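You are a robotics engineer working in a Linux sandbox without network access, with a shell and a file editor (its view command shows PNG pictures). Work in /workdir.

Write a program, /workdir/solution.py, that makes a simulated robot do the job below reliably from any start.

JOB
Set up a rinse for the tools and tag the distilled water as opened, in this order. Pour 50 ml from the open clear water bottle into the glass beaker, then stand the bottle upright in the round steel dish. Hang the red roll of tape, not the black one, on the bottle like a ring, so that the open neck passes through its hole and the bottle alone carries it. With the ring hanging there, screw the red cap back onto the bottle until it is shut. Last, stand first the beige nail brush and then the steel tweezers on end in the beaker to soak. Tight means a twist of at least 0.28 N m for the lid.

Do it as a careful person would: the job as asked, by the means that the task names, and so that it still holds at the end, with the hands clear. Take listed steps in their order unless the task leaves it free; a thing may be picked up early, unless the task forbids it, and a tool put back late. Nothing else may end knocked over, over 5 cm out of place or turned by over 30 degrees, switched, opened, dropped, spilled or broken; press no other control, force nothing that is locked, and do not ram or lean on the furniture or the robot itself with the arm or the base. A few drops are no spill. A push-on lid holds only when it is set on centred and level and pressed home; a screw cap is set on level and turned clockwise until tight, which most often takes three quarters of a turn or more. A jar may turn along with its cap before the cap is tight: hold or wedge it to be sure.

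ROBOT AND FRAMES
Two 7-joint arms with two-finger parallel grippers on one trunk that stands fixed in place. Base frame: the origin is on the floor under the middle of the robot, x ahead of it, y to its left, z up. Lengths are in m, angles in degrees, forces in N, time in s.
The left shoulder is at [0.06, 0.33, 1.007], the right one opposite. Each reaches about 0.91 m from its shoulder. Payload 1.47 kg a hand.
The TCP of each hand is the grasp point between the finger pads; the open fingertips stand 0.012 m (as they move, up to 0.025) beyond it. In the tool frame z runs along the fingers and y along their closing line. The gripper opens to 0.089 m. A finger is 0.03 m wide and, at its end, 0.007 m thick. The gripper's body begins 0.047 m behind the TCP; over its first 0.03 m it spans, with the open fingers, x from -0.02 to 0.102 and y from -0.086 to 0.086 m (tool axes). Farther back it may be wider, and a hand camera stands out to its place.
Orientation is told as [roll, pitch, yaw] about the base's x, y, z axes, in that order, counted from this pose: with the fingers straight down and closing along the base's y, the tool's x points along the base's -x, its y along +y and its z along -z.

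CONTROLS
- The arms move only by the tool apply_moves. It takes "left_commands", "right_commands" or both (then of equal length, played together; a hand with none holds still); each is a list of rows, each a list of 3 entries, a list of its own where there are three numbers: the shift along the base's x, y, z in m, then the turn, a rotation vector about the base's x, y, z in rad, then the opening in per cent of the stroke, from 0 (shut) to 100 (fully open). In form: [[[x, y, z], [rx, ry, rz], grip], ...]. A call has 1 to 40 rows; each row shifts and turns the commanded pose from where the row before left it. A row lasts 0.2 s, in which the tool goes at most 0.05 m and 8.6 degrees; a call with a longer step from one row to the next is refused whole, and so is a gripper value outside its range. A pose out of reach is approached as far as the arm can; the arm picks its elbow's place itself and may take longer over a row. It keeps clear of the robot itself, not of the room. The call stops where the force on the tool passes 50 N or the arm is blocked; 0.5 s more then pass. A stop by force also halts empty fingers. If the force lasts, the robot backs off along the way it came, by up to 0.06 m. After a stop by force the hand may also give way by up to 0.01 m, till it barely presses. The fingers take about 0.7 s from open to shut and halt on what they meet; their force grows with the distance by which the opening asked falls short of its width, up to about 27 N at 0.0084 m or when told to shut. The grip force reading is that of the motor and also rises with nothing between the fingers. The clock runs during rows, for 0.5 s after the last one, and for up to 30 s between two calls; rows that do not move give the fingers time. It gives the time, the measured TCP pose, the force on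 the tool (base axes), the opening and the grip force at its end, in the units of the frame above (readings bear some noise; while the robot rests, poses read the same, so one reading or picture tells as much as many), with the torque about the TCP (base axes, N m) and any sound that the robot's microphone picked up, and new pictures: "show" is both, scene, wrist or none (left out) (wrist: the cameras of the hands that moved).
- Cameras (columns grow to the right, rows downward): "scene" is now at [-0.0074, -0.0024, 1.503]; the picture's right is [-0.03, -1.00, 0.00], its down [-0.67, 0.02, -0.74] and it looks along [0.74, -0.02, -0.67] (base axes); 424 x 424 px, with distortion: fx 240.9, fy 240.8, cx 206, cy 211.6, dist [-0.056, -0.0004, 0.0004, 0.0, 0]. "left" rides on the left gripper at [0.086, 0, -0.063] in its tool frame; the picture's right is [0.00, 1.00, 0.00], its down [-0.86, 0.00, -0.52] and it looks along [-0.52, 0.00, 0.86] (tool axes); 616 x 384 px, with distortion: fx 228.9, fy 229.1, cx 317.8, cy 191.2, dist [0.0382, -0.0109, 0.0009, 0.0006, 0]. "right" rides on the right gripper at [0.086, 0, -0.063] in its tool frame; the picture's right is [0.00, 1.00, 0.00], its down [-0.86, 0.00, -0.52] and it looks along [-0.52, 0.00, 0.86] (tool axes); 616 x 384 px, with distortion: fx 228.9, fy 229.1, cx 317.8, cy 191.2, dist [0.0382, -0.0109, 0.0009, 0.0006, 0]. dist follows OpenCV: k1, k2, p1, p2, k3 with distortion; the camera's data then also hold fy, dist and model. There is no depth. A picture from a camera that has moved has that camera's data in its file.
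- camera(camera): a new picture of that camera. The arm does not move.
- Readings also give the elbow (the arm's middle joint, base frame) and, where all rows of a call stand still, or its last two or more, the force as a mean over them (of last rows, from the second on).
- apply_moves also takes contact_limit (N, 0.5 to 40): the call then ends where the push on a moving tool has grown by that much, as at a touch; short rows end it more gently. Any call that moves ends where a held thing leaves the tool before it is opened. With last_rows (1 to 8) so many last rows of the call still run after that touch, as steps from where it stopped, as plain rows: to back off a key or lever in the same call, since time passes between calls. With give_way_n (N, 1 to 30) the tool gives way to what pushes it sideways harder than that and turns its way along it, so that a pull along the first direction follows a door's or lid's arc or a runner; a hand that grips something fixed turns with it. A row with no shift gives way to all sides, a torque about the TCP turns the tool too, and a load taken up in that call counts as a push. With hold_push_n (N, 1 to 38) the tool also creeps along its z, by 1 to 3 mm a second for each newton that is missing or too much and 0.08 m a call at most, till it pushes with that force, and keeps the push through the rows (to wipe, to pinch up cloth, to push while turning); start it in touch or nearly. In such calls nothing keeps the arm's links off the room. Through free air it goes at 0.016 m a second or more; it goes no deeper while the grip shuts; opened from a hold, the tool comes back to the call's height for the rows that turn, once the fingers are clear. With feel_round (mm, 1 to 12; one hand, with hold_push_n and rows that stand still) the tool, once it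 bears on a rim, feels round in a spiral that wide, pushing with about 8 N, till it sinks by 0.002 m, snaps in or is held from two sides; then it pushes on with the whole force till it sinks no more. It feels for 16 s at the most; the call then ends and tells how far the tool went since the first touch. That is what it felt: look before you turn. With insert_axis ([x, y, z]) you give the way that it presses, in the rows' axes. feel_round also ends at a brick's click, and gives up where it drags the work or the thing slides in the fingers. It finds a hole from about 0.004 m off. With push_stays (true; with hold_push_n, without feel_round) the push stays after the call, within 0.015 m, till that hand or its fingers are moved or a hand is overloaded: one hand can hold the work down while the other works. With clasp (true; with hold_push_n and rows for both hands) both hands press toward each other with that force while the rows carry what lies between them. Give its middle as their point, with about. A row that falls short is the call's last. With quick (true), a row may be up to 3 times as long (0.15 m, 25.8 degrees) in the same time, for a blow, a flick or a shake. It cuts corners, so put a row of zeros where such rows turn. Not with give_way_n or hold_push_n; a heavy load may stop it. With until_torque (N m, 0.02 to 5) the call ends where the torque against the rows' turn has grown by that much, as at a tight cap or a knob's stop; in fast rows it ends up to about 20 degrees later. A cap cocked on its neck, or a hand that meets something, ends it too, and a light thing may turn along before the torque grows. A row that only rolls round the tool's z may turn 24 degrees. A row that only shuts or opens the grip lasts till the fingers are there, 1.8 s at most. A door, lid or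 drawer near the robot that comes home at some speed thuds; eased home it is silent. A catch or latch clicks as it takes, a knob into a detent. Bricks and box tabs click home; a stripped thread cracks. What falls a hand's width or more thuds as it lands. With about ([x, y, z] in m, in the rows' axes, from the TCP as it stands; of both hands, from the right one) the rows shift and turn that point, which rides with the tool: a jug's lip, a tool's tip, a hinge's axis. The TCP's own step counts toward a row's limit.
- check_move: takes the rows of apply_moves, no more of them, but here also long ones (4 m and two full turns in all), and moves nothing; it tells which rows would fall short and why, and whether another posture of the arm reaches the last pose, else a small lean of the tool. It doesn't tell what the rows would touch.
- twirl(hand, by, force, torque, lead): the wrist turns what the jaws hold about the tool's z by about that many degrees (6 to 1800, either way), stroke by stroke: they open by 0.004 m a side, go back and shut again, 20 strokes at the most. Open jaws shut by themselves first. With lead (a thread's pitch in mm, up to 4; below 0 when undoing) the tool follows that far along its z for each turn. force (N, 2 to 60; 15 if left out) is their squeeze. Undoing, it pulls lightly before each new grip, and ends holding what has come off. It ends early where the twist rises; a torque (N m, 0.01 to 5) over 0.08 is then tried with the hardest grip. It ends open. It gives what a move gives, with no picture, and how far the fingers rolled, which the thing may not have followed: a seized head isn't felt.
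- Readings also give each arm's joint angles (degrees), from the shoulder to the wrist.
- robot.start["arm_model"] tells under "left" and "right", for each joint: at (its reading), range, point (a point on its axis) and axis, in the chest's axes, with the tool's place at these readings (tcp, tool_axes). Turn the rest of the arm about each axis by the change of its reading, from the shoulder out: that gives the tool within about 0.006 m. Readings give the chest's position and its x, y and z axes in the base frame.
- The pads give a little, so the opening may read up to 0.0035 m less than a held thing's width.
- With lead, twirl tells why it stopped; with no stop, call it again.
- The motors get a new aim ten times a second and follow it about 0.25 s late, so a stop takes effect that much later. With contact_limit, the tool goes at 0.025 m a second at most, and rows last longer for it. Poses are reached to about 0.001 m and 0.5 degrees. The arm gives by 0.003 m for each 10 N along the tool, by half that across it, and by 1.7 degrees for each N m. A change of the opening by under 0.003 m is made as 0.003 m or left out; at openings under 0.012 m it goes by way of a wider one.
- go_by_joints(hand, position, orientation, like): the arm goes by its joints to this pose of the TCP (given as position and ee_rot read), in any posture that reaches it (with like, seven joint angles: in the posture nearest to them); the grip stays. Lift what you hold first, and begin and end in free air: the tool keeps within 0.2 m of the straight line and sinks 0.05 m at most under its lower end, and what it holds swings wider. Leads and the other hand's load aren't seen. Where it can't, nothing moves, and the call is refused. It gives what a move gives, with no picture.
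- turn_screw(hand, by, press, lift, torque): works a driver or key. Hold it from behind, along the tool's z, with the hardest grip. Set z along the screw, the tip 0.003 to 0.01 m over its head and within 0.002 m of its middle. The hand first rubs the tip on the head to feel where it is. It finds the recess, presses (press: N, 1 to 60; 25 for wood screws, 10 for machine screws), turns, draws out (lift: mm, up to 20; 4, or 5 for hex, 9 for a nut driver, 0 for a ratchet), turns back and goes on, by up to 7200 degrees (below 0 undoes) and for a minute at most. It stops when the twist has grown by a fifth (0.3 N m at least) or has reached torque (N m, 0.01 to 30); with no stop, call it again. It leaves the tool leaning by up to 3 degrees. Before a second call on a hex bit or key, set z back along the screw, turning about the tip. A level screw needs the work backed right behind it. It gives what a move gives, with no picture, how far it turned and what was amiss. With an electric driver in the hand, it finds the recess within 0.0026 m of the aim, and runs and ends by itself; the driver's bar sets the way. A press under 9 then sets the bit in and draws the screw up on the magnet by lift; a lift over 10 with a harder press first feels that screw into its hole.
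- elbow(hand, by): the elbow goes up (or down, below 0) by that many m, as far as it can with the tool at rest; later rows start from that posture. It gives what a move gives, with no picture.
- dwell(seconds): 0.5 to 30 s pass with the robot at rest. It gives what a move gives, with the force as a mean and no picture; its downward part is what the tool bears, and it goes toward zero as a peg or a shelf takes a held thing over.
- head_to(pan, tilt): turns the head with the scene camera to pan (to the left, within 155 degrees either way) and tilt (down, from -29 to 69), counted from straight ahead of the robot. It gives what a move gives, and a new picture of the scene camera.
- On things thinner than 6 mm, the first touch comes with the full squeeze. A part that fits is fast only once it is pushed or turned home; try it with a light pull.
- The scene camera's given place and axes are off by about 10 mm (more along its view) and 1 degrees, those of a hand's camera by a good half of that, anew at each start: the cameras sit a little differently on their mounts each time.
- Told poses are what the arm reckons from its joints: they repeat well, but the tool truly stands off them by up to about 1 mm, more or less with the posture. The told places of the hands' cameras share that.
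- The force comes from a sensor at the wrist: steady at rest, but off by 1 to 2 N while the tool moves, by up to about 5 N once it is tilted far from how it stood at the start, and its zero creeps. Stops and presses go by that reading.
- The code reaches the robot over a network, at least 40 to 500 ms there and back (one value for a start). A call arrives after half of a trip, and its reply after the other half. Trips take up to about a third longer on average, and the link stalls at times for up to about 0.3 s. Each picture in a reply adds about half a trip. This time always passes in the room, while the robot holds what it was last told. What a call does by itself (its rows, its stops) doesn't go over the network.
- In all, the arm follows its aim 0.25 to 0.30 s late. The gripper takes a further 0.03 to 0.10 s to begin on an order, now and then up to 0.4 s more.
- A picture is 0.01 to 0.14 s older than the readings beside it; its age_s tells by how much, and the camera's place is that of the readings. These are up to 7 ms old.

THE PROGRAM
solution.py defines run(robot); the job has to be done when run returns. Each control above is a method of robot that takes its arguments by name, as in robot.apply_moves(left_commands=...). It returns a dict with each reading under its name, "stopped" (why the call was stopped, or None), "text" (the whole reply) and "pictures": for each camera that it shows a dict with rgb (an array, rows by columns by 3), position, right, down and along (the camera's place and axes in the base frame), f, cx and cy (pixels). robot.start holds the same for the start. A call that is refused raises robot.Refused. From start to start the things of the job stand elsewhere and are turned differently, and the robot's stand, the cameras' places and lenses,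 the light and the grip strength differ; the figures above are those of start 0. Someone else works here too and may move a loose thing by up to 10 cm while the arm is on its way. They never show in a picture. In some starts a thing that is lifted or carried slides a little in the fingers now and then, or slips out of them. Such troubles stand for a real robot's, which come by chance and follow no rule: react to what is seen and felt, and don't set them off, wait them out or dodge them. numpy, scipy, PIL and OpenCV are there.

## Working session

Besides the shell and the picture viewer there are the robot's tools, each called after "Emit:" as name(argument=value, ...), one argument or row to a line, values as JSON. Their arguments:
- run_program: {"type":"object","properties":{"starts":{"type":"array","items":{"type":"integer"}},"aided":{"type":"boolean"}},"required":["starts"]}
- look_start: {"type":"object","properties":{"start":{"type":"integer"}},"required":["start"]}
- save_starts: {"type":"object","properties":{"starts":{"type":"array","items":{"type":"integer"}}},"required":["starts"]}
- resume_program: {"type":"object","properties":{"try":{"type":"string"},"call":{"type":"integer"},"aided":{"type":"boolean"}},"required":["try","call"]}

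Start 0 reads:
t: 0.0
left_position: [0.3586, 0.1568, 1.2048]
left_ee_rot: [0.1, 0.0, -0.1]
left_ft_force: [0.0, 0.0, 0.0]
left_torque: [0.0, 0.0, 0.0]
left_gripper_width: 0.089
left_finger_force: 0.1
left_joint angles: [51.2, -20.4, -15.0, 96.6, -5.4, 103.1, -144.2]
left_elbow: [0.037, 0.381, 1.2992]
right_position: [0.3432, -0.1884, 1.2049]
right_ee_rot: [0.0, 0.0, 0.1]
right_ft_force: [0.0, 0.0, 0.0]
right_torque: [0.0, 0.0, 0.0]
right_gripper_width: 0.089
right_finger_force: 0.3
right_joint angles: [66.5, -28.6, -25.0, 100.4, -12.1, 105.5, -139.1]
right_elbow: [0.041, -0.4291, 1.2871]
chest position: [0.0, -0.0001, 1.007]
chest axes: [[1.0, -0.0002, 0.0], [0.0002, 1.0, 0.0], [0.0, 0.0, 1.0]]
head pan, tilt: [-1.5, 42.2]
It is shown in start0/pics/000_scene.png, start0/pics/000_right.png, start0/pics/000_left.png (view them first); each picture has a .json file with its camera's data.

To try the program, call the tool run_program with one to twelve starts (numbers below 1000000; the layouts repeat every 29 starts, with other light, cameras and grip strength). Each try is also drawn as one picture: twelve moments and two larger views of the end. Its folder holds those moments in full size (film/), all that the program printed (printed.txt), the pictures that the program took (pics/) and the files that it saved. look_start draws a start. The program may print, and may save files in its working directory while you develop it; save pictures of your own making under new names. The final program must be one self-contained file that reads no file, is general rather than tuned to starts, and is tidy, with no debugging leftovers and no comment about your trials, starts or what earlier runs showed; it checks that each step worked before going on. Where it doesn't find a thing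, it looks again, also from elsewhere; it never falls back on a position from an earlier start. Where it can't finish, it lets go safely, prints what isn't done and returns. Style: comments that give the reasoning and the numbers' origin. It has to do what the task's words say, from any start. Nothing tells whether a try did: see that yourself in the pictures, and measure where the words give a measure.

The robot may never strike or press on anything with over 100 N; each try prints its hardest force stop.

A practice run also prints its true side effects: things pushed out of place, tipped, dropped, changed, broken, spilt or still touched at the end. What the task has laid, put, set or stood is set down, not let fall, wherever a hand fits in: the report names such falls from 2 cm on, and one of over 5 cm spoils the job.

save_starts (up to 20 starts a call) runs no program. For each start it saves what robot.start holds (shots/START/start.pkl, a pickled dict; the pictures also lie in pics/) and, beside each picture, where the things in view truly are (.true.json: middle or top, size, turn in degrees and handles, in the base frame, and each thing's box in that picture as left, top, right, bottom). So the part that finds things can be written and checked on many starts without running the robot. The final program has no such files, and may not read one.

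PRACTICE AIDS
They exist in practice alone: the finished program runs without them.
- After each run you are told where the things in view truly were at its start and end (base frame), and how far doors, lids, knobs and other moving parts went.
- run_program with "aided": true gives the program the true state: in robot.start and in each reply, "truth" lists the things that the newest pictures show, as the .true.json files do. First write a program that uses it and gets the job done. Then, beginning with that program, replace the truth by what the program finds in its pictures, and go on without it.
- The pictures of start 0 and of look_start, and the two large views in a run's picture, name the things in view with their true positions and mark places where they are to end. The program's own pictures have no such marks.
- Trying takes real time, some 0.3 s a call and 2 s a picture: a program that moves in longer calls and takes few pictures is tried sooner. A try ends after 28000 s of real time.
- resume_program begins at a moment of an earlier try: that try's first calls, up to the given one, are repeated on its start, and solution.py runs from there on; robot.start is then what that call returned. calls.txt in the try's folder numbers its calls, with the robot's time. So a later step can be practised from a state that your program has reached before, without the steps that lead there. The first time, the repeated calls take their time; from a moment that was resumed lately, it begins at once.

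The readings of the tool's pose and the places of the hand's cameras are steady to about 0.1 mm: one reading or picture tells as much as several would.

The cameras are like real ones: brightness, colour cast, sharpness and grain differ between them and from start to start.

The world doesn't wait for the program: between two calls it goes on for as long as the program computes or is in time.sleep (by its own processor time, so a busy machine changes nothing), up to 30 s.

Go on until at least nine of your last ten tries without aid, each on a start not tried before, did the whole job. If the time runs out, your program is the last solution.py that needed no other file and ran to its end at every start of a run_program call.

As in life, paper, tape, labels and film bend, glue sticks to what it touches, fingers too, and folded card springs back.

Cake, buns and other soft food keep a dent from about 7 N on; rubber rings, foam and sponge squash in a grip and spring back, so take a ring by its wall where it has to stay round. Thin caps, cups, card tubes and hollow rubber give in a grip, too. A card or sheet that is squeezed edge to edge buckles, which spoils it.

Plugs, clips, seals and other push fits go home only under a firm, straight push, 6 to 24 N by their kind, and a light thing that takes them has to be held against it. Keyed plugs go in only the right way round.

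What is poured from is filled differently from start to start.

```bash
cd /workdir; ls -laR . | head -50; cat start0/pics/*.json; nproc; free -g; python3 -c "import cv2, scipy, numpy; print(cv2.__version__, scipy.__version__, numpy.__version__)"; pip list 2>/dev/null
```

```text
.:
total 16
drwxr-xr-x  4 agent agent 4096 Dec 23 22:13 .
drwxr-xr-x 22 root  root  4096 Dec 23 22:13 ..
drwxr-xr-x  2 agent agent 4096 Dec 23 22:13 pics
drwxr-xr-x  3 agent agent 4096 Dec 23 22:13 start0

./pics:
total 8
drwxr-xr-x 2 agent agent 4096 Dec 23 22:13 .
drwxr-xr-x 4 agent agent 4096 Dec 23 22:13 ..

./start0:
total 12
drwxr-xr-x 3 agent agent 4096 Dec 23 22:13 .
drwxr-xr-x 4 agent agent 4096 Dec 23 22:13 ..
drwxr-xr-x 2 agent agent 4096 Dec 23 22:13 pics

./start0/pics:
total 908
drwxr-xr-x 2 agent agent   4096 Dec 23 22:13 .
drwxr-xr-x 3 agent agent   4096 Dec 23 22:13 ..
-rw-r--r-- 1 agent agent    272 Jan  1  1970 000_left.json
-rw-r--r-- 1 agent agent 320102 Jan  1  1970 000_left.png
-rw-r--r-- 1 agent agent    272 Jan  1  1970 000_right.json
-rw-r--r-- 1 agent agent 328174 Jan  1  1970 000_right.png
-rw-r--r-- 1 agent agent    275 Jan  1  1970 000_scene.json
-rw-r--r-- 1 agent agent 251915 Jan  1  1970 000_scene.png
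{"position": [0.2727, 0.1567, 1.2687], "right": [0.0028, 1.0, 0.0005], "down": [0.8561, -0.0026, 0.5169], "along": [0.5169, -0.001, -0.8561], "f": 228.9, "cx": 317.8, "cy": 191.2, "fy": 229.1, "dist": [0.0382, -0.0109, 0.0009, 0.0006, 0], "model": "radial", "age_s": 0.04}{"position": [0.2564, -0.19, 1.2694], "right": [-0.0011, 1.0, -0.0002], "down": [0.8561, 0.0011, 0.5168], "along": [0.5168, 0.0005, -0.8561], "f": 228.9, "cx": 317.8, "cy": 191.2, "fy": 229.1, "dist": [0.0382, -0.0109, 0.0009, 0.0006, 0], "model": "radial", "age_s": 0.05}{"position": [-0.0074, -0.0024, 1.503], "right": [-0.0257, -0.9997, 0.0], "down": [-0.6712, 0.0173, -0.7411], "along": [0.7408, -0.0191, -0.6714], "f": 240.9, "cx": 206.0, "cy": 211.6, "fy": 240.8, "dist": [-0.056, -0.0004, 0.0004, 0.0, 0], "model": "radial", "age_s": 0.046}2
               total        used        free      shared  buff/cache   available
Mem:               3           0           3           0           0           3
Swap:              0           0           0
4.12.0 1.16.1 2.3.5
```

View /workdir/start0/pics/000_scene.png

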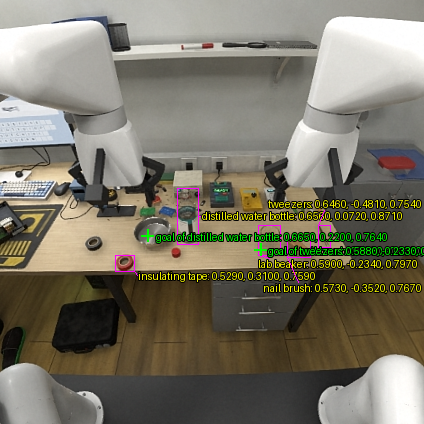

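View /workdir/start0/pics/000_right.png

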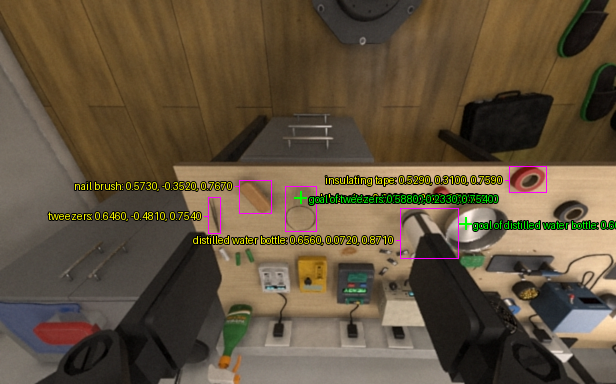

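View /workdir/start0/pics/000_left.png

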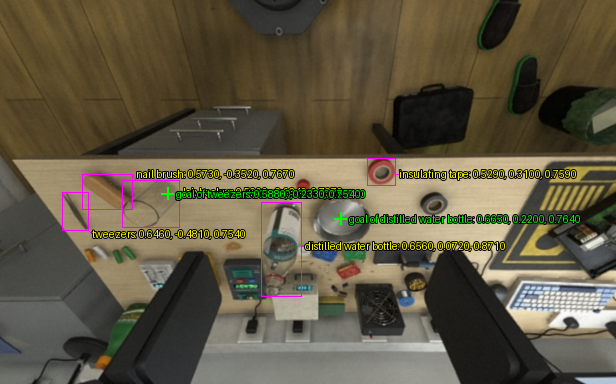

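Emit:
save_starts(
  starts=[0,1,2,3,4,5,6,7,8,9,10,11,12,13,14,15,16,17,18,19],
)

```text
shots/0: start.pkl, pics/000_scene.true.json, pics/000_right.true.json, pics/000_left.true.json
shots/1: start.pkl, pics/000_scene.true.json, pics/000_right.true.json, pics/000_left.true.json
shots/2: start.pkl, pics/000_scene.true.json, pics/000_right.true.json, pics/000_left.true.json
shots/3: start.pkl, pics/000_scene.true.json, pics/000_right.true.json, pics/000_left.true.json
shots/4: start.pkl, pics/000_scene.true.json, pics/000_right.true.json, pics/000_left.true.json
shots/5: start.pkl, pics/000_scene.true.json, pics/000_right.true.json, pics/000_left.true.json
shots/6: start.pkl, pics/000_scene.true.json, pics/000_right.true.json, pics/000_left.true.json
shots/7: start.pkl, pics/000_scene.true.json, pics/000_right.true.json, pics/000_left.true.json
shots/8: start.pkl, pics/000_scene.true.json, pics/000_right.true.json, pics/000_left.true.json
shots/9: start.pkl, pics/000_scene.true.json, pics/000_right.true.json, pics/000_left.true.json
shots/10: start.pkl, pics/000_scene.true.json, pics/000_right.true.json, pics/000_left.true.json
shots/11: start.pkl, pics/000_scene.true.json, pics/000_right.true.json, pics/000_left.true.json
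shots/12: start.pkl, pics/000_scene.true.json, pics/000_right.true.json, pics/000_left.true.json
shots/13: start.pkl, pics/000_scene.true.json, pics/000_right.true.json, pics/000_left.true.json
shots/14: start.pkl, pics/000_scene.true.json, pics/000_right.true.json, pics/000_left.true.json
shots/15: start.pkl, pics/000_scene.true.json, pics/000_right.true.json, pics/000_left.true.json
shots/16: start.pkl, pics/000_scene.true.json, pics/000_right.true.json, pics/000_left.true.json
shots/17: start.pkl, pics/000_scene.true.json, pics/000_right.true.json, pics/000_left.true.json
shots/18: start.pkl, pics/000_scene.true.json, pics/000_right.true.json, pics/000_left.true.json
shots/19: start.pkl, pics/000_scene.true.json, pics/000_right.true.json, pics/000_left.true.json
```

```bash
cd /workdir; ls shots shots/0 shots/0/pics; cat shots/0/pics/000_scene.true.json; echo; cat shots/0/pics/000_left.true.json; echo; python3 -c "
import pickle
s=pickle.load(open('shots/0/start.pkl','rb'))
for k,v in s.items():
    if k=='pictures':
        for c,p in v.items(): print(c,{a:(b.shape if hasattr(b,'shape') else b) for a,b in p.items()})
    else: print(k,repr(v)[:3000])
"
```

```text
shots:
0
1
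10
11
12
13
14
15
16
17
18
19
2
3
4
5
6
7
8
9

shots/0:
pics
start.pkl

shots/0/pics:
000_left.json
000_left.png
000_left.true.json
000_right.json
000_right.png
000_right.true.json
000_scene.json
000_scene.png
000_scene.true.json
{"time_s": 0.0, "things": [{"name": "distilled water bottle", "centre": [0.656, 0.072, 0.871], "size": [0.076, 0.076, 0.243], "yaw": 106.0, "tilt": 0, "foot_top_z": [0.75, 0.993], "box": [177, 188, 198, 244]}, {"name": "lab beaker", "centre": [0.59, -0.234, 0.797], "size": [0.075, 0.071, 0.095], "yaw": 161.0, "tilt": 0, "foot_top_z": [0.75, 0.845], "box": [258, 225, 280, 255]}, {"name": "parts dish", "top": [0.665, 0.22, 0.764], "size": [0.094, 0.094], "yaw": -90.0}, {"name": "insulating tape", "centre": [0.529, 0.31, 0.759], "size": [0.062, 0.062, 0.019], "yaw": -80.0, "tilt": 0, "foot_top_z": [0.75, 0.769], "box": [115, 255, 134, 271]}, {"name": "nail brush", "centre": [0.573, -0.352, 0.767], "size": [0.095, 0.036, 0.034], "yaw": -148.0, "tilt": 0, "foot_top_z": [0.75, 0.784], "box": [287, 237, 310, 257]}, {"name": "beaker", "top": [0.588, -0.233, 0.754], "size": [0.047, 0.047], "yaw": 161.0}, {"name": "tweezers", "centre": [0.646, -0.481, 0.754], "size": [0.12, 0.011, 0.009], "yaw": 177.0, "tilt": 0, "foot_top_z": [0.75, 0.759], "box": [318, 225, 330, 247]}]}
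{"time_s": 0.0, "things": [{"name": "distilled water bottle", "centre": [0.656, 0.072, 0.871], "size": [0.076, 0.076, 0.243], "yaw": 106.0, "tilt": 0, "foot_top_z": [0.75, 0.993], "box": [261, 202, 301, 296]}, {"name": "lab beaker", "centre": [0.59, -0.234, 0.797], "size": [0.075, 0.071, 0.095], "yaw": 161.0, "tilt": 0, "foot_top_z": [0.75, 0.845], "box": [122, 180, 179, 227]}, {"name": "parts dish", "top": [0.665, 0.22, 0.764], "size": [0.094, 0.094], "yaw": -90.0}, {"name": "insulating tape", "centre": [0.529, 0.31, 0.759], "size": [0.062, 0.062, 0.019], "yaw": -80.0, "tilt": 0, "foot_top_z": [0.75, 0.769], "box": [367, 158, 395, 185]}, {"name": "nail brush", "centre": [0.573, -0.352, 0.767], "size": [0.095, 0.036, 0.034], "yaw": -148.0, "tilt": 0, "foot_top_z": [0.75, 0.784], "box": [82, 174, 132, 209]}, {"name": "beaker", "top": [0.588, -0.233, 0.754], "size": [0.047, 0.047], "yaw": 161.0}, {"name": "tweezers", "centre": [0.646, -0.481, 0.754], "size": [0.12, 0.011, 0.009], "yaw": 177.0, "tilt": 0, "foot_top_z": [0.75, 0.759], "box": [62, 192, 88, 230]}]}
stopped None
text 't: 0.0\nleft_position: [0.3586, 0.1568, 1.2048]\nleft_ee_rot: [0.1, 0.0, -0.1]\nleft_ft_force: [0.0, 0.0, 0.0]\nleft_torque: [0.0, 0.0, 0.0]\nleft_gripper_width: 0.089\nleft_finger_force: 0.1\nleft_joint angles: [51.2, -20.4, -15.0, 96.6, -5.4, 103.1, -144.2]\nleft_elbow: [0.037, 0.381, 1.2992]\nright_position: [0.3432, -0.1884, 1.2049]\nright_ee_rot: [0.0, 0.0, 0.1]\nright_ft_force: [0.0, 0.0, 0.0]\nright_torque: [0.0, 0.0, 0.0]\nright_gripper_width: 0.089\nright_finger_force: 0.3\nright_joint angles: [66.5, -28.6, -25.0, 100.4, -12.1, 105.5, -139.1]\nright_elbow: [0.041, -0.4291, 1.2871]\nchest position: [0.0, -0.0001, 1.007]\nchest axes: [[1.0, -0.0002, 0.0], [0.0002, 1.0, 0.0], [0.0, 0.0, 1.0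]]\nhead pan, tilt: [-1.5, 42.2]'
t 0.0
left_position [0.3586, 0.1568, 1.2048]
left_ee_rot [0.1, 0.0, -0.1]
left_ft_force [0.0, 0.0, 0.0]
left_torque [0.0, 0.0, 0.0]
left_gripper_width 0.089
left_finger_force 0.1
left_joint angles [51.2, -20.4, -15.0, 96.6, -5.4, 103.1, -144.2]
left_elbow [0.037, 0.381, 1.2992]
right_position [0.3432, -0.1884, 1.2049]
right_ee_rot [0.0, 0.0, 0.1]
right_ft_force [0.0, 0.0, 0.0]
right_torque [0.0, 0.0, 0.0]
right_gripper_width 0.089
right_finger_force 0.3
right_joint angles [66.5, -28.6, -25.0, 100.4, -12.1, 105.5, -139.1]
right_elbow [0.041, -0.4291, 1.2871]
chest position [0.0, -0.0001, 1.007]
chest axes [[1.0, -0.0002, 0.0], [0.0002, 1.0, 0.0], [0.0, 0.0, 1.0]]
head pan, tilt [-1.5, 42.2]
scene {'position': (3,), 'right': (3,), 'down': (3,), 'along': (3,), 'f': 240.9, 'cx': 206.0, 'cy': 211.6, 'fy': 240.8, 'dist': (5,), 'model': 'radial', 'age_s': 0.046, 'rgb': (424, 424, 3)}
right {'position': (3,), 'right': (3,), 'down': (3,), 'along': (3,), 'f': 228.9, 'cx': 317.8, 'cy': 191.2, 'fy': 229.1, 'dist': (5,), 'model': 'radial', 'age_s': 0.05, 'rgb': (384, 616, 3)}
left {'position': (3,), 'right': (3,), 'down': (3,), 'along': (3,), 'f': 228.9, 'cx': 317.8, 'cy': 191.2, 'fy': 229.1, 'dist': (5,), 'model': 'radial', 'age_s': 0.04, 'rgb': (384, 616, 3)}
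arm_model {'left': {'at': [51.23, -20.36, -15.02, 96.64, -5.36, 103.06, -144.2], 'range': [[-175.0, 175.0], [-116.0, 118.0], [-175.0, 175.0], [-3.0, 181.0], [-175.0, 175.0], [-95.0, 178.0], [-175.0, 175.0]], 'point': [[0.06, 0.33, 0.0], [0.06, 0.33, 0.0], [-0.0038, 0.4095, 0.2747], [0.0366, 0.3809, 0.2923], [0.2969, 0.2012, 0.4447], [0.2969, 0.2012, 0.4447], [0.3585, 0.1568, 0.3477]], 'axis': [[0.0, 0.0, -1.0], [0.7797, 0.6262, 0.0], [0.2178, -0.2712, -0.9375], [0.6009, 0.7942, -0.0902], [-0.7891, 0.5714, -0.2254], [0.5864, 0.8101, 0.0009], [-0.0001, -0.001, 1.0]], 'slides': [False, False, False, False, False, False, False], 'tcp': [0.3585, 0.1569, 0.1979], 'tool_axes': [[-1.0, 0.0018, -0.0001], [0.0018, 1.0, 0.001], [0.0001, 0.001, -1.0]]}, 'right': {'at': [66.51, -28.56, -24.99, 100.4, -12.09, 105.52, -139.15], 'range': [[-175.0, 175.0], [-116.0, 118.0], [-175.0, 175.0], [-3.0, 181.0], [-175.0, 175.0], [-95.0, 178.0], [-175.0, 175.0]], 'point': [[0.06, -0.33, 0.0], [0.06, -0.33, 0.0], [0.0042, -0.4585, 0.2573], [0.0412, -0.429, 0.2801], [0.2857, -0.2382, 0.4448], [0.2857, -0.2382, 0.4448], [0.3431, -0.1883, 0.3478]], 'axis': [[0.0, 0.0, 1.0], [-0.9171, 0.3986, 0.0], [-0.1906, -0.4385, 0.8783], [-0.6834, 0.7016, 0.202], [0.7276, 0.6317, 0.2677], [-0.6557, 0.7551, 0.0002], [-0.0001, 0.0002, -1.0]], 'slides': [False, False, False, False, False, False, False], 'tcp': [0.343, -0.1883, 0.198], 'tool_axes': [[-1.0, -0.0021, 0.0001], [-0.0021, 1.0, 0.0002], [-0.0001, 0.0002, -1.0]]}}
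```

Emit:
save_starts(
  starts=[20,21,22,23,24,25,26,27,28],
)

```text
shots/20: start.pkl, pics/000_scene.true.json, pics/000_right.true.json, pics/000_left.true.json
shots/21: start.pkl, pics/000_scene.true.json, pics/000_right.true.json, pics/000_left.true.json
shots/22: start.pkl, pics/000_scene.true.json, pics/000_right.true.json, pics/000_left.true.json
shots/23: start.pkl, pics/000_scene.true.json, pics/000_right.true.json, pics/000_left.true.json
shots/24: start.pkl, pics/000_scene.true.json, pics/000_right.true.json, pics/000_left.true.json
shots/25: start.pkl, pics/000_scene.true.json, pics/000_right.true.json, pics/000_left.true.json
shots/26: start.pkl, pics/000_scene.true.json, pics/000_right.true.json, pics/000_left.true.json
shots/27: start.pkl, pics/000_scene.true.json, pics/000_right.true.json, pics/000_left.true.json
shots/28: start.pkl, pics/000_scene.true.json, pics/000_right.true.json, pics/000_left.true.json
```

```bash
cd /workdir; cat > /workdir/tab.py <<'E'
import json,pickle
for i in range(29):
    T={}
    for c in ['scene','left','right']:
        for t in json.load(open(f'shots/{i}/pics/000_{c}.true.json'))['things']: T[t['name']]=t
    s=pickle.load(open(f'shots/{i}/start.pkl','rb'))
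    o=f'{i:2d} '
    for n in ['distilled water bottle','lab beaker','parts dish','insulating tape','nail brush','tweezers']:
        t=T.get(n)
        if t is None: o+=' --- |'; continue
        p=t.get('centre',t.get('top'))
        o+=f"{p[0]:.2f},{p[1]:.2f}"+(f",{t['yaw']:.0f}" if n in('nail brush','tweezers') else '')+'|'
    print(o, T['lab beaker']['foot_top_z'][0],[n for n in T if n not in ['distilled water bottle','lab beaker','parts dish','insulating tape','nail brush','tweezers','beaker']])
    if i==0: S0={n:t['size'] for n,t in T.items()}
    for n,t in T.items():
        if t['size']!=S0.get(n): print('    size',n,t['size'])
E
python3 tab.py; python3 -c "
import pickle
for i in range(0,29,4):
    s=pickle.load(open(f'/workdir/shots/{i}/start.pkl','rb')); print(s['left_position'],s['right_position'],s['head pan, tilt'],s['chest position'],s['pictures']['scene']['f'],s['pictures']['left']['f'],s['pictures']['right']['f'])
"
```

```text
 0 0.66,0.07|0.59,-0.23|0.67,0.22|0.53,0.31|0.57,-0.35,-148|0.65,-0.48,177| 0.75 []
 1 0.54,-0.08|0.54,-0.20|0.67,0.22|0.72,0.36|0.57,-0.40,-165|0.66,-0.29,-27| 0.75 []
 2 0.65,0.02|0.64,-0.09|0.59,0.23|0.68,0.44|0.53,-0.07,-10|0.54,-0.34,126| 0.75 []
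 3 0.57,-0.06|0.73,-0.37|0.67,0.17|0.56,0.29|0.69,-0.51,111|0.54,-0.18,47| 0.75 ['lid']
    size lid [0.035, 0.035, 0.022]
 4 0.56,-0.03|0.64,0.09|0.58,0.28|0.64,0.55|0.59,-0.45,150|0.59,-0.33,59| 0.75 []
 5 0.59,-0.03|0.61,-0.19|0.67,0.17|0.68,0.32|0.71,-0.28,-81|0.60,-0.11,-161| 0.75 []
 6 0.56,-0.01|0.72,-0.22|0.67,0.22|0.66,0.35|0.69,-0.47,56|0.61,-0.32,74| 0.75 ['lid']
    size lid [0.035, 0.035, 0.022]
 7 0.69,0.06|0.55,-0.05|0.67,0.22|0.63,0.56|0.60,-0.19,47|0.56,-0.50,53| 0.75 []
 8 0.68,0.04|0.64,-0.09|0.57,0.27|0.54,0.56|0.68,-0.35,-157|0.55,-0.35,-175| 0.75 ['lid', 'steel parts dish']
    size lid [0.035, 0.035, 0.022]
    size steel parts dish [0.15, 0.146, 0.042]
 9 0.62,-0.03|0.70,-0.13|0.63,0.21|0.75,0.38|0.73,-0.51,-160|0.61,-0.50,120| 0.75 []
10 0.65,-0.04|0.69,-0.26|0.61,0.17|0.51,0.52|0.50,-0.36,159|0.48,-0.11,-100| 0.75 []
11 0.64,0.01|0.71,-0.28|0.67,0.22|0.53,0.46|0.61,-0.35,-85|0.62,-0.14,-90| 0.75 ['lid']
    size lid [0.035, 0.035, 0.022]
12 0.63,0.01|0.69,-0.10|0.67,0.27|0.64,0.42|0.53,-0.09,72|0.56,-0.23,94| 0.75 []
13 0.71,0.02|0.68,-0.15|0.67,0.22|0.58,0.34|0.58,-0.40,-17|0.58,-0.12,-81| 0.75 ['lid']
    size lid [0.035, 0.035, 0.022]
14 0.64,0.10|0.53,0.07|0.67,0.27|0.53,0.36|0.65,-0.32,36|0.69,-0.01,0| 0.75 []
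15 0.71,0.03|0.54,-0.04|0.59,0.36|0.54,0.63|0.72,-0.27,19|0.56,-0.22,17| 0.75 ['lid']
    size lid [0.035, 0.035, 0.022]
16 0.63,-0.03|0.69,-0.25|0.67,0.22|0.61,0.56|0.62,-0.46,40|0.53,-0.26,88| 0.75 []
17 0.60,-0.01|0.72,-0.14|0.67,0.22|0.53,0.35|0.74,-0.32,-20|0.69,-0.43,-155| 0.75 []
18 0.69,0.10|0.72,-0.10|0.57,0.29|0.55,0.44|0.71,-0.31,-45|0.56,-0.36,-67| 0.75 []
19 0.60,-0.01|0.63,-0.13|0.60,0.28|0.54,0.48|0.73,-0.11,116|0.55,-0.46,-164| 0.75 ['lid']
    size lid [0.035, 0.035, 0.022]
20 0.71,-0.00|0.60,-0.22|0.60,0.30|0.53,0.51|0.72,-0.21,-109|0.59,-0.05,64| 0.75 []
21 0.67,-0.10|0.62,-0.20|0.58,0.29|0.59,0.57|0.49,-0.15,147|0.49,-0.31,84| 0.75 []
22 0.48,-0.03|0.55,-0.28|0.61,0.17|0.57,0.31|0.54,-0.43,109|0.52,-0.15,25| 0.75 ['lid']
    size lid [0.035, 0.035, 0.022]
23 0.69,0.04|0.55,-0.28|0.58,0.28|0.72,0.37|0.66,-0.15,68|0.69,-0.05,165| 0.75 ['lid']
    size lid [0.035, 0.035, 0.022]
24 0.51,0.02|0.54,-0.13|0.61,0.22|0.49,0.37|0.65,-0.19,-45|0.63,-0.36,-20| 0.75 ['lid']
    size lid [0.035, 0.035, 0.022]
25 0.57,0.05|0.54,-0.08|0.61,0.36|0.53,0.59|0.70,-0.25,-38|0.55,-0.34,31| 0.75 ['lid']
    size lid [0.035, 0.035, 0.022]
26 0.58,-0.11|0.77,-0.35|0.63,0.22|0.71,0.51|0.72,-0.48,88|0.60,-0.37,-56| 0.75 []
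27 0.67,0.02|0.72,-0.23|0.60,0.32|0.73,0.46|0.59,-0.37,97|0.70,-0.33,160| 0.75 []
28 0.68,-0.02|0.57,-0.11|0.67,0.22|0.63,0.58|0.60,-0.27,173|0.56,-0.43,-25| 0.75 []
[0.3586, 0.1568, 1.2048] [0.3432, -0.1884, 1.2049] [-1.5, 42.2] [0.0, -0.0001, 1.007] 240.9 228.9 228.9
[0.3518, 0.1724, 1.1824] [0.3735, -0.1172, 1.2316] [-0.1, 39.3] [-0.0, -0.0001, 1.0069] 252.3 228.9 228.9
[0.3429, 0.1896, 1.1373] [0.3503, -0.1754, 1.2401] [6.5, 40.0] [-0.0, 0.0002, 1.007] 215.6 228.9 228.9
[0.3526, 0.1702, 1.1951] [0.3613, -0.1492, 1.1622] [7.6, 55.3] [0.0, -0.0001, 1.0068] 232.2 228.9 228.9
[0.378, 0.1021, 1.2131] [0.3476, -0.1803, 1.1703] [-0.2, 34.0] [0.0001, 0.0002, 1.0072] 213.2 228.9 228.9
[0.34, 0.1953, 1.2284] [0.3512, -0.1735, 1.1544] [11.0, 47.1] [0.0, 0.0001, 1.007] 212.3 228.9 228.9
[0.3688, 0.1313, 1.1767] [0.3664, -0.1395, 1.1574] [4.2, 42.9] [0.0, 0.0001, 1.0071] 253.7 228.9 228.9
[0.3741, 0.1158, 1.2321] [0.3559, -0.1634, 1.1612] [2.6, 41.5] [0.0, -0.0, 1.007] 251.8 228.9 228.9
```

```bash
cd /workdir; mkdir -p v; python3 -c "
from PIL import Image
W=Image.new('RGB',(424*4,220*4))
import pickle
for k,i in enumerate(range(16)):
    s=pickle.load(open(f'shots/{i}/start.pkl','rb'))
    im=Image.fromarray(s['pictures']['scene']['rgb']).crop((0,100,424,320))
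    W.paste(im,(424*(k%4),220*(k//4)))
W.save('v/a.png')
"
```

```text
(no output)
```

View /workdir/v/a.png

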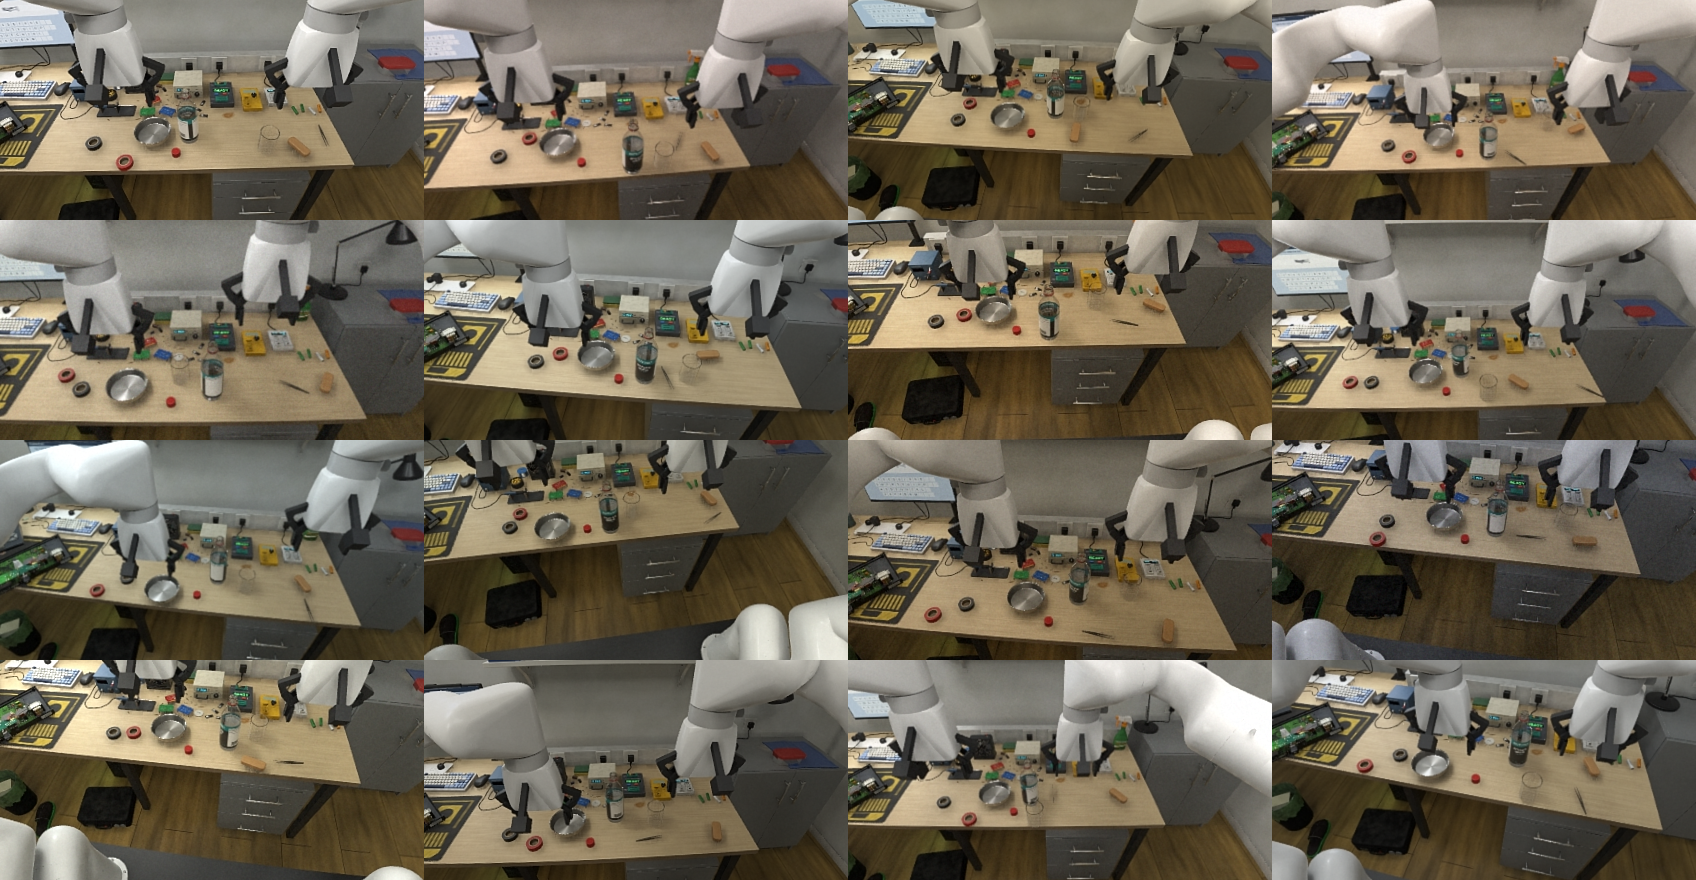

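```bash
mkdir -p /workdir/dev && cd /workdir/dev && cat > xlib.py <<'E'
import numpy as np, cv2, pickle, math, time
from scipy.spatial.transform import Rotation as Rot
R0=np.diag([-1.,1.,-1.])
def unit(v):
    v=np.asarray(v,float); return v/np.linalg.norm(v)
def rpy2R(r): return Rot.from_euler('xyz',r,degrees=True).as_matrix()@R0
def R2rpy(R):
    import warnings
    with warnings.catch_warnings():
        warnings.simplefilter('ignore')
        return Rot.from_matrix(R@R0).as_euler('xyz',degrees=True)
def rv(v): return Rot.from_rotvec(v).as_matrix()
def logR(R): return Rot.from_matrix(R).as_rotvec()
def frame(z,x):
    z=unit(z); x=np.asarray(x,float); x=unit(x-z*(x@z)); return np.column_stack([x,np.cross(z,x),z])
def side_R(az,pitch=0):
    a=np.radians(az); p=np.radians(pitch)
    return frame([np.cos(a)*np.cos(p),np.sin(a)*np.cos(p),-np.sin(p)],[0,0,1])
def axrot(a,t):
    x,y,z=a; c=math.cos(t); s=math.sin(t); C=1-c
    return np.array([[c+x*x*C,x*y*C-z*s,x*z*C+y*s],[y*x*C+z*s,c+y*y*C,y*z*C-x*s],[z*x*C-y*s,z*y*C+x*s,c+z*z*C]])
class Kin:
    def __init__(s,start,hand):
        m=start['arm_model'][hand]
        C=np.array(start['chest axes']).T; c=np.array(start['chest position'])
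        s.at=np.radians(m['at']); s.rng=np.radians(m['range'])
        s.pt=np.array(m['point'])@C.T+c; s.ax=np.array([unit(C@a) for a in np.array(m['axis'])])
        s.tcp=C@m['tcp']+c; s.R=Rot.from_matrix(C@np.array(m['tool_axes']).T).as_matrix()
    def fk(s,q):
        R=np.eye(3); t=np.zeros(3); P=[];A=[]
        for i in range(7):
            P.append(R@s.pt[i]+t); A.append(R@s.ax[i])
            r=axrot(s.ax[i],q[i]-s.at[i]); t=R@(s.pt[i]-r@s.pt[i])+t; R=R@r
        return R@s.tcp+t,R@s.R,np.array(P),np.array(A)
    def ik(s,p,R,q0,n=60,margin=0.05):
        q=np.array(q0,float)
        for _ in range(n):
            pp,RR,P,A=s.fk(q)
            e=np.r_[p-pp,0.3*logR(R@RR.T)]
            if np.linalg.norm(e)<2e-4: return q
            J=np.vstack([np.cross(A,pp-P).T,0.3*A.T])
            dq=J.T@np.linalg.solve(J@J.T+1e-4*np.eye(6),e)
            dq*=min(1,0.4/np.abs(dq).max())
            q=np.clip(q+dq,s.rng[:,0]+margin,s.rng[:,1]-margin)
        return None
class Bot:
    def __init__(s,robot):
        s.r=robot; s.last=robot.start; s.grip={'left':100,'right':100}
        for h in s.grip: s.grip[h]=min(100,round(s.last[h+'_gripper_width']/0.089*100))
        s.kin={h:Kin(robot.start,h) for h in s.grip} if 'arm_model' in robot.start else None
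    def pose(s,h): return np.array(s.last[h+'_position']),rpy2R(s.last[h+'_ee_rot'])
    def q(s,h): return np.radians(s.last[h+'_joint angles'])
    def rows(s,h,rows,**kw):
        for i in range(0,len(rows),40):
            s.last=s.r.apply_moves(**{h+'_commands':rows[i:i+40]},**kw)
            if s.last['stopped']: print('STOP',s.last['stopped']); break
        return s.last
    def move(s,h,p=None,R=None,grip=None,v=0.04,w=8,**kw):
        p0,Rc=s.pose(h)
        if grip is not None: s.grip[h]=grip
        d=np.zeros(3) if p is None else np.asarray(p)-p0
        r=np.zeros(3) if R is None else logR(R@Rc.T)
        n=max(1,int(np.ceil(max(np.linalg.norm(d)/v,np.degrees(np.linalg.norm(r))/w))))
        return s.rows(h,[[(d/n).tolist(),(r/n).tolist(),s.grip[h]]]*n,**kw)
    def joints(s,h,p,R,like=None):
        kw={} if like is None else dict(like=[float(x) for x in like])
        s.last=s.r.go_by_joints(hand=h,position=[float(x) for x in p],orientation=[float(x) for x in R2rpy(R)],**kw); return s.last
    def cam(s,c):
        return s.r.camera(camera=c)
def truth(rep):
    t=rep['truth']
    if isinstance(t,dict): t=t['things']
    return {x['name']:x for x in t}
def project(pic,P):
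    P=np.atleast_2d(P)-pic['position']
    x=P@pic['right']/(P@pic['along']); y=P@pic['down']/(P@pic['along'])
    k1,k2,p1,p2,k3=pic['dist']; r2=x*x+y*y; g=1+k1*r2+k2*r2*r2+k3*r2**3
    return np.c_[pic['f']*(x*g+2*p1*x*y+p2*(r2+2*x*x))+pic['cx'],pic['fy']*(y*g+p1*(r2+2*y*y)+2*p2*x*y)+pic['cy']]
def rays(pic,uv):
    K=np.array([[pic['f'],0,pic['cx']],[0,pic['fy'],pic['cy']],[0,0,1]])
    n=cv2.undistortPointsIter(np.asarray(uv,float).reshape(-1,1,2),K,np.array(pic['dist'],float),None,None,(3,30,1e-6)).reshape(-1,2)
    return n[:,:1]*pic['right']+n[:,1:]*pic['down']+pic['along']
def onplane(pic,uv,z):
    d=rays(pic,uv); return pic['position']+d*((z-pic['position'][2])/d[:,2:])
E
cat > t1.py <<'E'
import pickle,numpy as np
from xlib import *
s=pickle.load(open('../shots/0/start.pkl','rb'))
k=Kin(s,'right')
np.set_printoptions(precision=3,suppress=True,linewidth=150)
p,R,P,A=k.fk(np.zeros(7)); print(p);print(R);print(P);print(A)
k2=Kin(s,'left');p,R,P,A=k2.fk(np.zeros(7)); print(p);print(R);print(P);print(A)
rng=np.random.default_rng(0)
for tp,az in [([0.656,0.072,0.87],30),([0.59,0.36,0.88],52),([0.67,0.27,0.88],45)]:
    print(tp,az)
    for i in range(14):
        q=k.ik(np.array(tp),side_R(az),rng.uniform(k.rng[:,0],k.rng[:,1])*0.7)
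        if q is not None:
            p,R,P,A=k.fk(q); print(np.degrees(q).round(),P[3],P[5])
pic=s['pictures']['left']
print(onplane(pic,[[15,159],[300,158],[600,158]],0.75))
E
python3 t1.py
```

```text
[-0.041 -0.33   1.889]
[[-1. -0.  0.]
 [ 0. -1.  0.]
 [ 0.  0.  1.]]
[[ 0.06  -0.33   1.007]
 [ 0.06  -0.33   1.007]
 [ 0.06  -0.33   1.3  ]
 [ 0.112 -0.33   1.3  ]
 [ 0.035 -0.33   1.643]
 [ 0.035 -0.33   1.643]
 [-0.041 -0.33   1.74 ]]
[[ 0.  0.  1.]
 [ 0.  1.  0.]
 [-0.  0.  1.]
 [ 0.  1.  0.]
 [-0.  0.  1.]
 [ 0.  1. -0.]
 [ 0.  0.  1.]]
[-0.041  0.33   1.889]
[[-1. -0. -0.]
 [ 0. -1.  0.]
 [-0.  0.  1.]]
[[ 0.06   0.33   1.007]
 [ 0.06   0.33   1.007]
 [ 0.06   0.33   1.3  ]
 [ 0.113  0.33   1.3  ]
 [ 0.035  0.33   1.642]
 [ 0.035  0.33   1.642]
 [-0.041  0.33   1.739]]
[[ 0.  0. -1.]
 [ 0.  1.  0.]
 [-0. -0. -1.]
 [ 0.  1. -0.]
 [ 0. -0. -1.]
 [ 0.  1. -0.]
 [ 0. -0. -1.]]
[0.656, 0.072, 0.87] 30
[  54.   42.  -20.  108. -169.   57. -172.] [ 0.211 -0.151  1.191] [ 0.437 -0.042  0.945]
[-138.  -64.  172.   97.    9.  -70.    4.] [ 0.277 -0.144  1.09 ] [ 0.445 -0.056  0.794]
[ 53.  66. -23.  98.  13. -68.  16.] [ 0.25  -0.113  1.08 ] [ 0.453 -0.07   0.797]
[  98.   94.  -77.  103. -157.   37. -110.] [ 0.068 -0.034  0.977] [0.407 0.01  0.896]
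[ 63.  71. -37.  99.  17. -66.  29.] [ 0.222 -0.086  1.061] [ 0.461 -0.083  0.803]
[ 84. 104. -78. 104.  23. -53.  81.] [ 0.14  -0.056  0.924] [ 0.48  -0.116  0.857]
[0.59, 0.36, 0.88] 52
[-120. -106.   88.   27.   41.  -24.   55.] [ 0.247 -0.113  0.928] [0.487 0.127 0.837]
[-120. -106.   88.   27.   41.  -24.   55.] [ 0.247 -0.113  0.928] [0.487 0.127 0.837]
[ 60. 106. -91.  27.  41. -24.  55.] [ 0.247 -0.113  0.928] [0.487 0.127 0.836]
[0.67, 0.27, 0.88] 45
[-134.  -89.  172.   40.    2.  -39.    6.] [ 0.268 -0.123  0.958] [0.502 0.089 0.804]
[ 26. 104.  87.  50. -27. -33. -69.] [ 0.293 -0.161  0.932] [0.445 0.146 0.853]
[ 56.  93. -46.  42.  16. -38.  34.] [ 0.255 -0.111  0.954] [0.525 0.066 0.817]
[ 49.  90. -20.  40.   7. -39.  15.] [ 0.264 -0.119  0.958] [0.509 0.082 0.806]
[ 59.  97. -61.  44.  21. -37.  46.] [ 0.248 -0.107  0.949] [0.534 0.057 0.827]
[[ 0.494 -0.561  0.75 ]
 [ 0.491  0.113  0.75 ]
 [ 0.496  0.822  0.75 ]]
```

```bash
cd /workdir && cat > dev/e1.py <<'E'
def run(robot):
    import os
    print(os.getcwd(), os.listdir('.'))
    print([a for a in dir(robot) if not a.startswith('_')])
    b=Bot(robot); T=truth(robot.start); print(robot.start['truth'])
    # left: close looks
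    b.move('left',[0.56,0.30,0.93],R0); r=b.cam('left'); print(r.keys()); print(r['text']); print(r.get('truth'))
    b.move('left',[0.56,0.30,0.84],R0); b.cam('left')
    b.move('left',[0.50,0.16,0.90],R0); b.move('left',[0.52,0.12,0.84],R0); r=b.cam('left'); print(r.get('truth'))
    b.move('left',[0.45,0.30,1.15],R0)
    b.move('right',[0.58,-0.36,0.93],R0); b.cam('right')
    b.move('right',[0.58,-0.36,0.86],R0); b.cam('right')
    b.move('right',[0.63,-0.46,0.86],R0); b.cam('right')
    b.move('right',[0.58,-0.3,0.95],R0)
    b.move('right',[0.57,-0.234,0.92],R0); b.cam('right')
    b.move('right',[0.45,-0.2,1.15],R0)
    B=np.array(T['distilled water bottle']['centre']); az=25; d=side_R(az)[:,2]
    r=b.joints('right',B-0.12*d+[0,0,0.15],side_R(az),like=[54,42,-20,108,-169,57,-160]); print(r['text'])
    b.cam('scene'); b.cam('left'); b.cam('right')
    r=b.move('right',B-0.12*d+[0,0,0.0],side_R(az)); print(r['text'])
    b.cam('right'); b.cam('scene'); b.cam('left')
    for i in range(3): r=robot.dwell(seconds=1); print(r['text'], r['right_ft_force'], r['right_torque'])
    r=b.move('right',B+[0,0,0.0],side_R(az),v=0.02); print(r['text'])
    b.cam('right')
    r=b.move('right',grip=0); print(r['text'])
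    r=b.move('right',B+[0,0,0.05],side_R(az),v=0.02); print(r['text'])
    for s in [0.5,0.5,1,1,2,2,4,4,8,8,20]: r=robot.dwell(seconds=s); print(s,r['t'], r['right_ft_force'], r['right_torque'],r['left_ft_force'],r['left_torque'])
    print(r['text'])
    b.cam('right'); b.cam('scene'); b.cam('left')
E
cat dev/xlib.py dev/e1.py > solution.py
```

```text
(no output)
```

Emit:
run_program(
  starts=[0],
  aided=true,
)

```text
start 0: the program ran to its end; ended at 97 s after 47 calls; force stops 0; side effects: bottle is still touched; picture: runs/003_start0/film.png
truly, at the start (base frame, m): distilled water bottle middle [0.656, 0.072, 0.871], turned 106.0 degrees; lab beaker middle [0.59, -0.234, 0.797], turned 161.0 degrees; parts dish top [0.665, 0.22, 0.764], turned -90.0 degrees; insulating tape middle [0.529, 0.31, 0.759], turned -80.0 degrees; nail brush middle [0.573, -0.352, 0.767], turned -148.0 degrees; beaker top [0.588, -0.233, 0.754], turned 161.0 degrees; tweezers middle [0.646, -0.481, 0.754], turned 177.0 degrees
truly, at the end (base frame, m): distilled water bottle middle [0.658, 0.071, 0.921], turned 106.0 degrees; lab beaker middle [0.59, -0.234, 0.797], turned 161.0 degrees; parts dish top [0.665, 0.22, 0.764], turned -90.0 degrees; insulating tape middle [0.529, 0.31, 0.759], turned -80.0 degrees; nail brush middle [0.573, -0.352, 0.767], turned -148.0 degrees; tweezers middle [0.646, -0.481, 0.754], turned 177.0 degrees; lid middle [0.57, 0.12, 0.761], turned -90.0 degrees; memory chip middle [0.784, 0.062, 0.753], turned -66.0 degrees; steel parts dish middle [0.665, 0.22, 0.771], turned -90.0 degrees; solder wick middle [0.795, 0.114, 0.754], turned -115.0 degrees; memory chip middle [0.822, 0.038, 0.753], turned -128.0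 degrees; circuit board middle [0.806, 0.178, 0.76], turned -114.0 degrees; memory chip middle [0.866, 0.016, 0.753], turned -27.0 degrees; eraser timer dial middle [0.898, 0.043, 0.786], turned to 0.0 degrees (shut 0.0, open 270.0); copy socket jaw middle [0.869, -0.073, 0.79], slid to 0.0 (shut 0.0, open 0.005); circuit board middle [0.806, 0.268, 0.76], turned -86.0 degrees
truly, parts that move: tester dial turns from 0 (shut) to 180 (open) degrees: 0 at the start, 0 to 0 on the way, 0 at the end; copy socket jaw slides from 0 (shut) to 5 (open) mm: 0 at the start, 0 to 0 on the way, 0 at the end; write button slides from 0 (shut) to 3 (open) mm: -0 at the start, -0 to -0 on the way, -0 at the end; second charger bay spring slides from 0 (shut) to 4 (open) mm: -0 at the start, -0 to -0 on the way, -0 at the end; first charger bay spring slides from 0 (shut) to 4 (open) mm: -0 at the start, -0 to -0 on the way, -0 at the end; top desk pedestal drawer slides from 0 (shut) to 455 (open) mm: 0 at the start, 0 to 0 on the way, 0 at the end; tester bay spring slides from 0 (shut) to 4 (open) mm: -0 at the start, -0 to -0 on the way, -0 at the end; copy socket lever turns from 0 (shut) to 80 (open) degrees: 0 at the start, 0 to 0 on the way, 0 at the end
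ad pan, tilt: [-1.5, 42.2]
t: 38.4
left_position: [0.4495, 0.3007, 1.1484]
left_ee_rot: [-0.1, 0.1, 0.0]
left_ft_force: [0.2, 0.3, -0.2]
left_torque: [-0.05, 0.02, 0.01]
left_gripper_width: 0.089
left_finger_force: 0.1
left_joint angles: [5.5, -14.8, -1.0, 102.4, -0.2, 92.5, -175.5]
left_elbow: [0.0359, 0.333, 1.3041]
right_position: [0.6564, 0.0717, 0.9209]
right_ee_rot: [-115.7, 89.9, 89.4]
right_ft_force: [0.4, 0.0, -1.4]
right_torque: [0.0, 0.06, 0.1]
right_gripper_width: 0.0704
right_finger_force: 26.4
right_joint angles: [88.3, 56.5, -59.2, 105.9, -158.1, 40.9, -149.1]
right_elbow: [0.1131, -0.0719, 1.146]
right joints allow a turn about the tool's z of: [360.0, -100.0]
chest position: [0.0, -0.0001, 1.007]
chest axes: [[1.0, 0.0, -0.0001], [0.0, 1.0, 0.0], [0.0001, 0.0, 1.0]]
head pan, tilt: [-1.5, 42.2]
0.5 39.5 [0.4, 0.1, -1.3] [-0.01, 0.08, 0.09] [0.3, 0.0, -0.1] [-0.01, 0.04, 0.0]
0.5 40.6 [0.4, 0.0, -1.4] [-0.01, 0.07, 0.1] [0.1, 0.0, -0.1] [0.0, 0.01, 0.01]
1 42.2 [0.4, 0.1, -1.4] [-0.01, 0.06, 0.1] [0.4, 0.3, -0.2] [-0.04, 0.06, 0.0]
1 44.1 [0.5, 0.1, -1.4] [-0.02, 0.07, 0.09] [0.2, 0.0, 0.0] [-0.01, 0.03, 0.01]
2 46.7 [0.3, 0.1, -1.4] [-0.01, 0.08, 0.08] [0.2, 0.0, 0.1] [-0.01, 0.02, 0.0]
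2 49.3 [0.4, 0.2, -1.4] [-0.01, 0.08, 0.08] [0.2, 0.1, -0.1] [-0.03, 0.03, 0.01]
4 54.0 [0.4, 0.1, -1.5] [0.0, 0.06, 0.1] [0.2, 0.0, 0.0] [-0.01, 0.02, 0.01]
4 58.6 [0.4, 0.1, -1.3] [-0.01, 0.08, 0.08] [0.3, 0.0, 0.1] [-0.01, 0.04, 0.01]
8 67.2 [0.4, 0.0, -1.5] [0.0, 0.05, 0.11] [0.2, -0.1, -0.1] [0.01, 0.03, 0.01]
8 75.9 [0.5, 0.0, -1.4] [-0.01, 0.07, 0.1] [0.1, -0.1, 0.1] [0.02, 0.02, 0.01]
20 96.5 [0.4, 0.1, -1.4] [-0.01, 0.08, 0.09] [0.1, 0.1, 0.1] [-0.02, 0.02, 0.01]
t: 96.5
left_position: [0.4495, 0.3007, 1.1484]
left_ee_rot: [-0.1, 0.1, 0.0]
left_ft_force: [0.1, 0.1, 0.1]
left_mean force: [0.22, -0.06, 0.16]
left_torque: [-0.02, 0.02, 0.01]
left_gripper_width: 0.089
left_finger_force: 0.1
left_joint angles: [5.5, -14.8, -1.0, 102.4, -0.2, 92.5, -175.5]
left_elbow: [0.0359, 0.333, 1.3041]
right_position: [0.6563, 0.0717, 0.9209]
right_ee_rot: [-130.9, 89.9, 74.2]
right_ft_force: [0.4, 0.1, -1.4]
right_mean force: [0.4, 0.06, -1.43]
right_torque: [-0.01, 0.08, 0.09]
right_gripper_width: 0.0704
right_finger_force: 26.1
right_joint angles: [88.3, 56.5, -59.2, 105.9, -158.0, 40.9, -149.2]
right_elbow: [0.1131, -0.0719, 1.146]
chest position: [0.0, -0.0001, 1.007]
chest axes: [[1.0, 0.0, 0.0], [0.0, 1.0, 0.0], [0.0, 0.0, 1.0]]
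head pan, tilt: [-1.5, 42.2]
```

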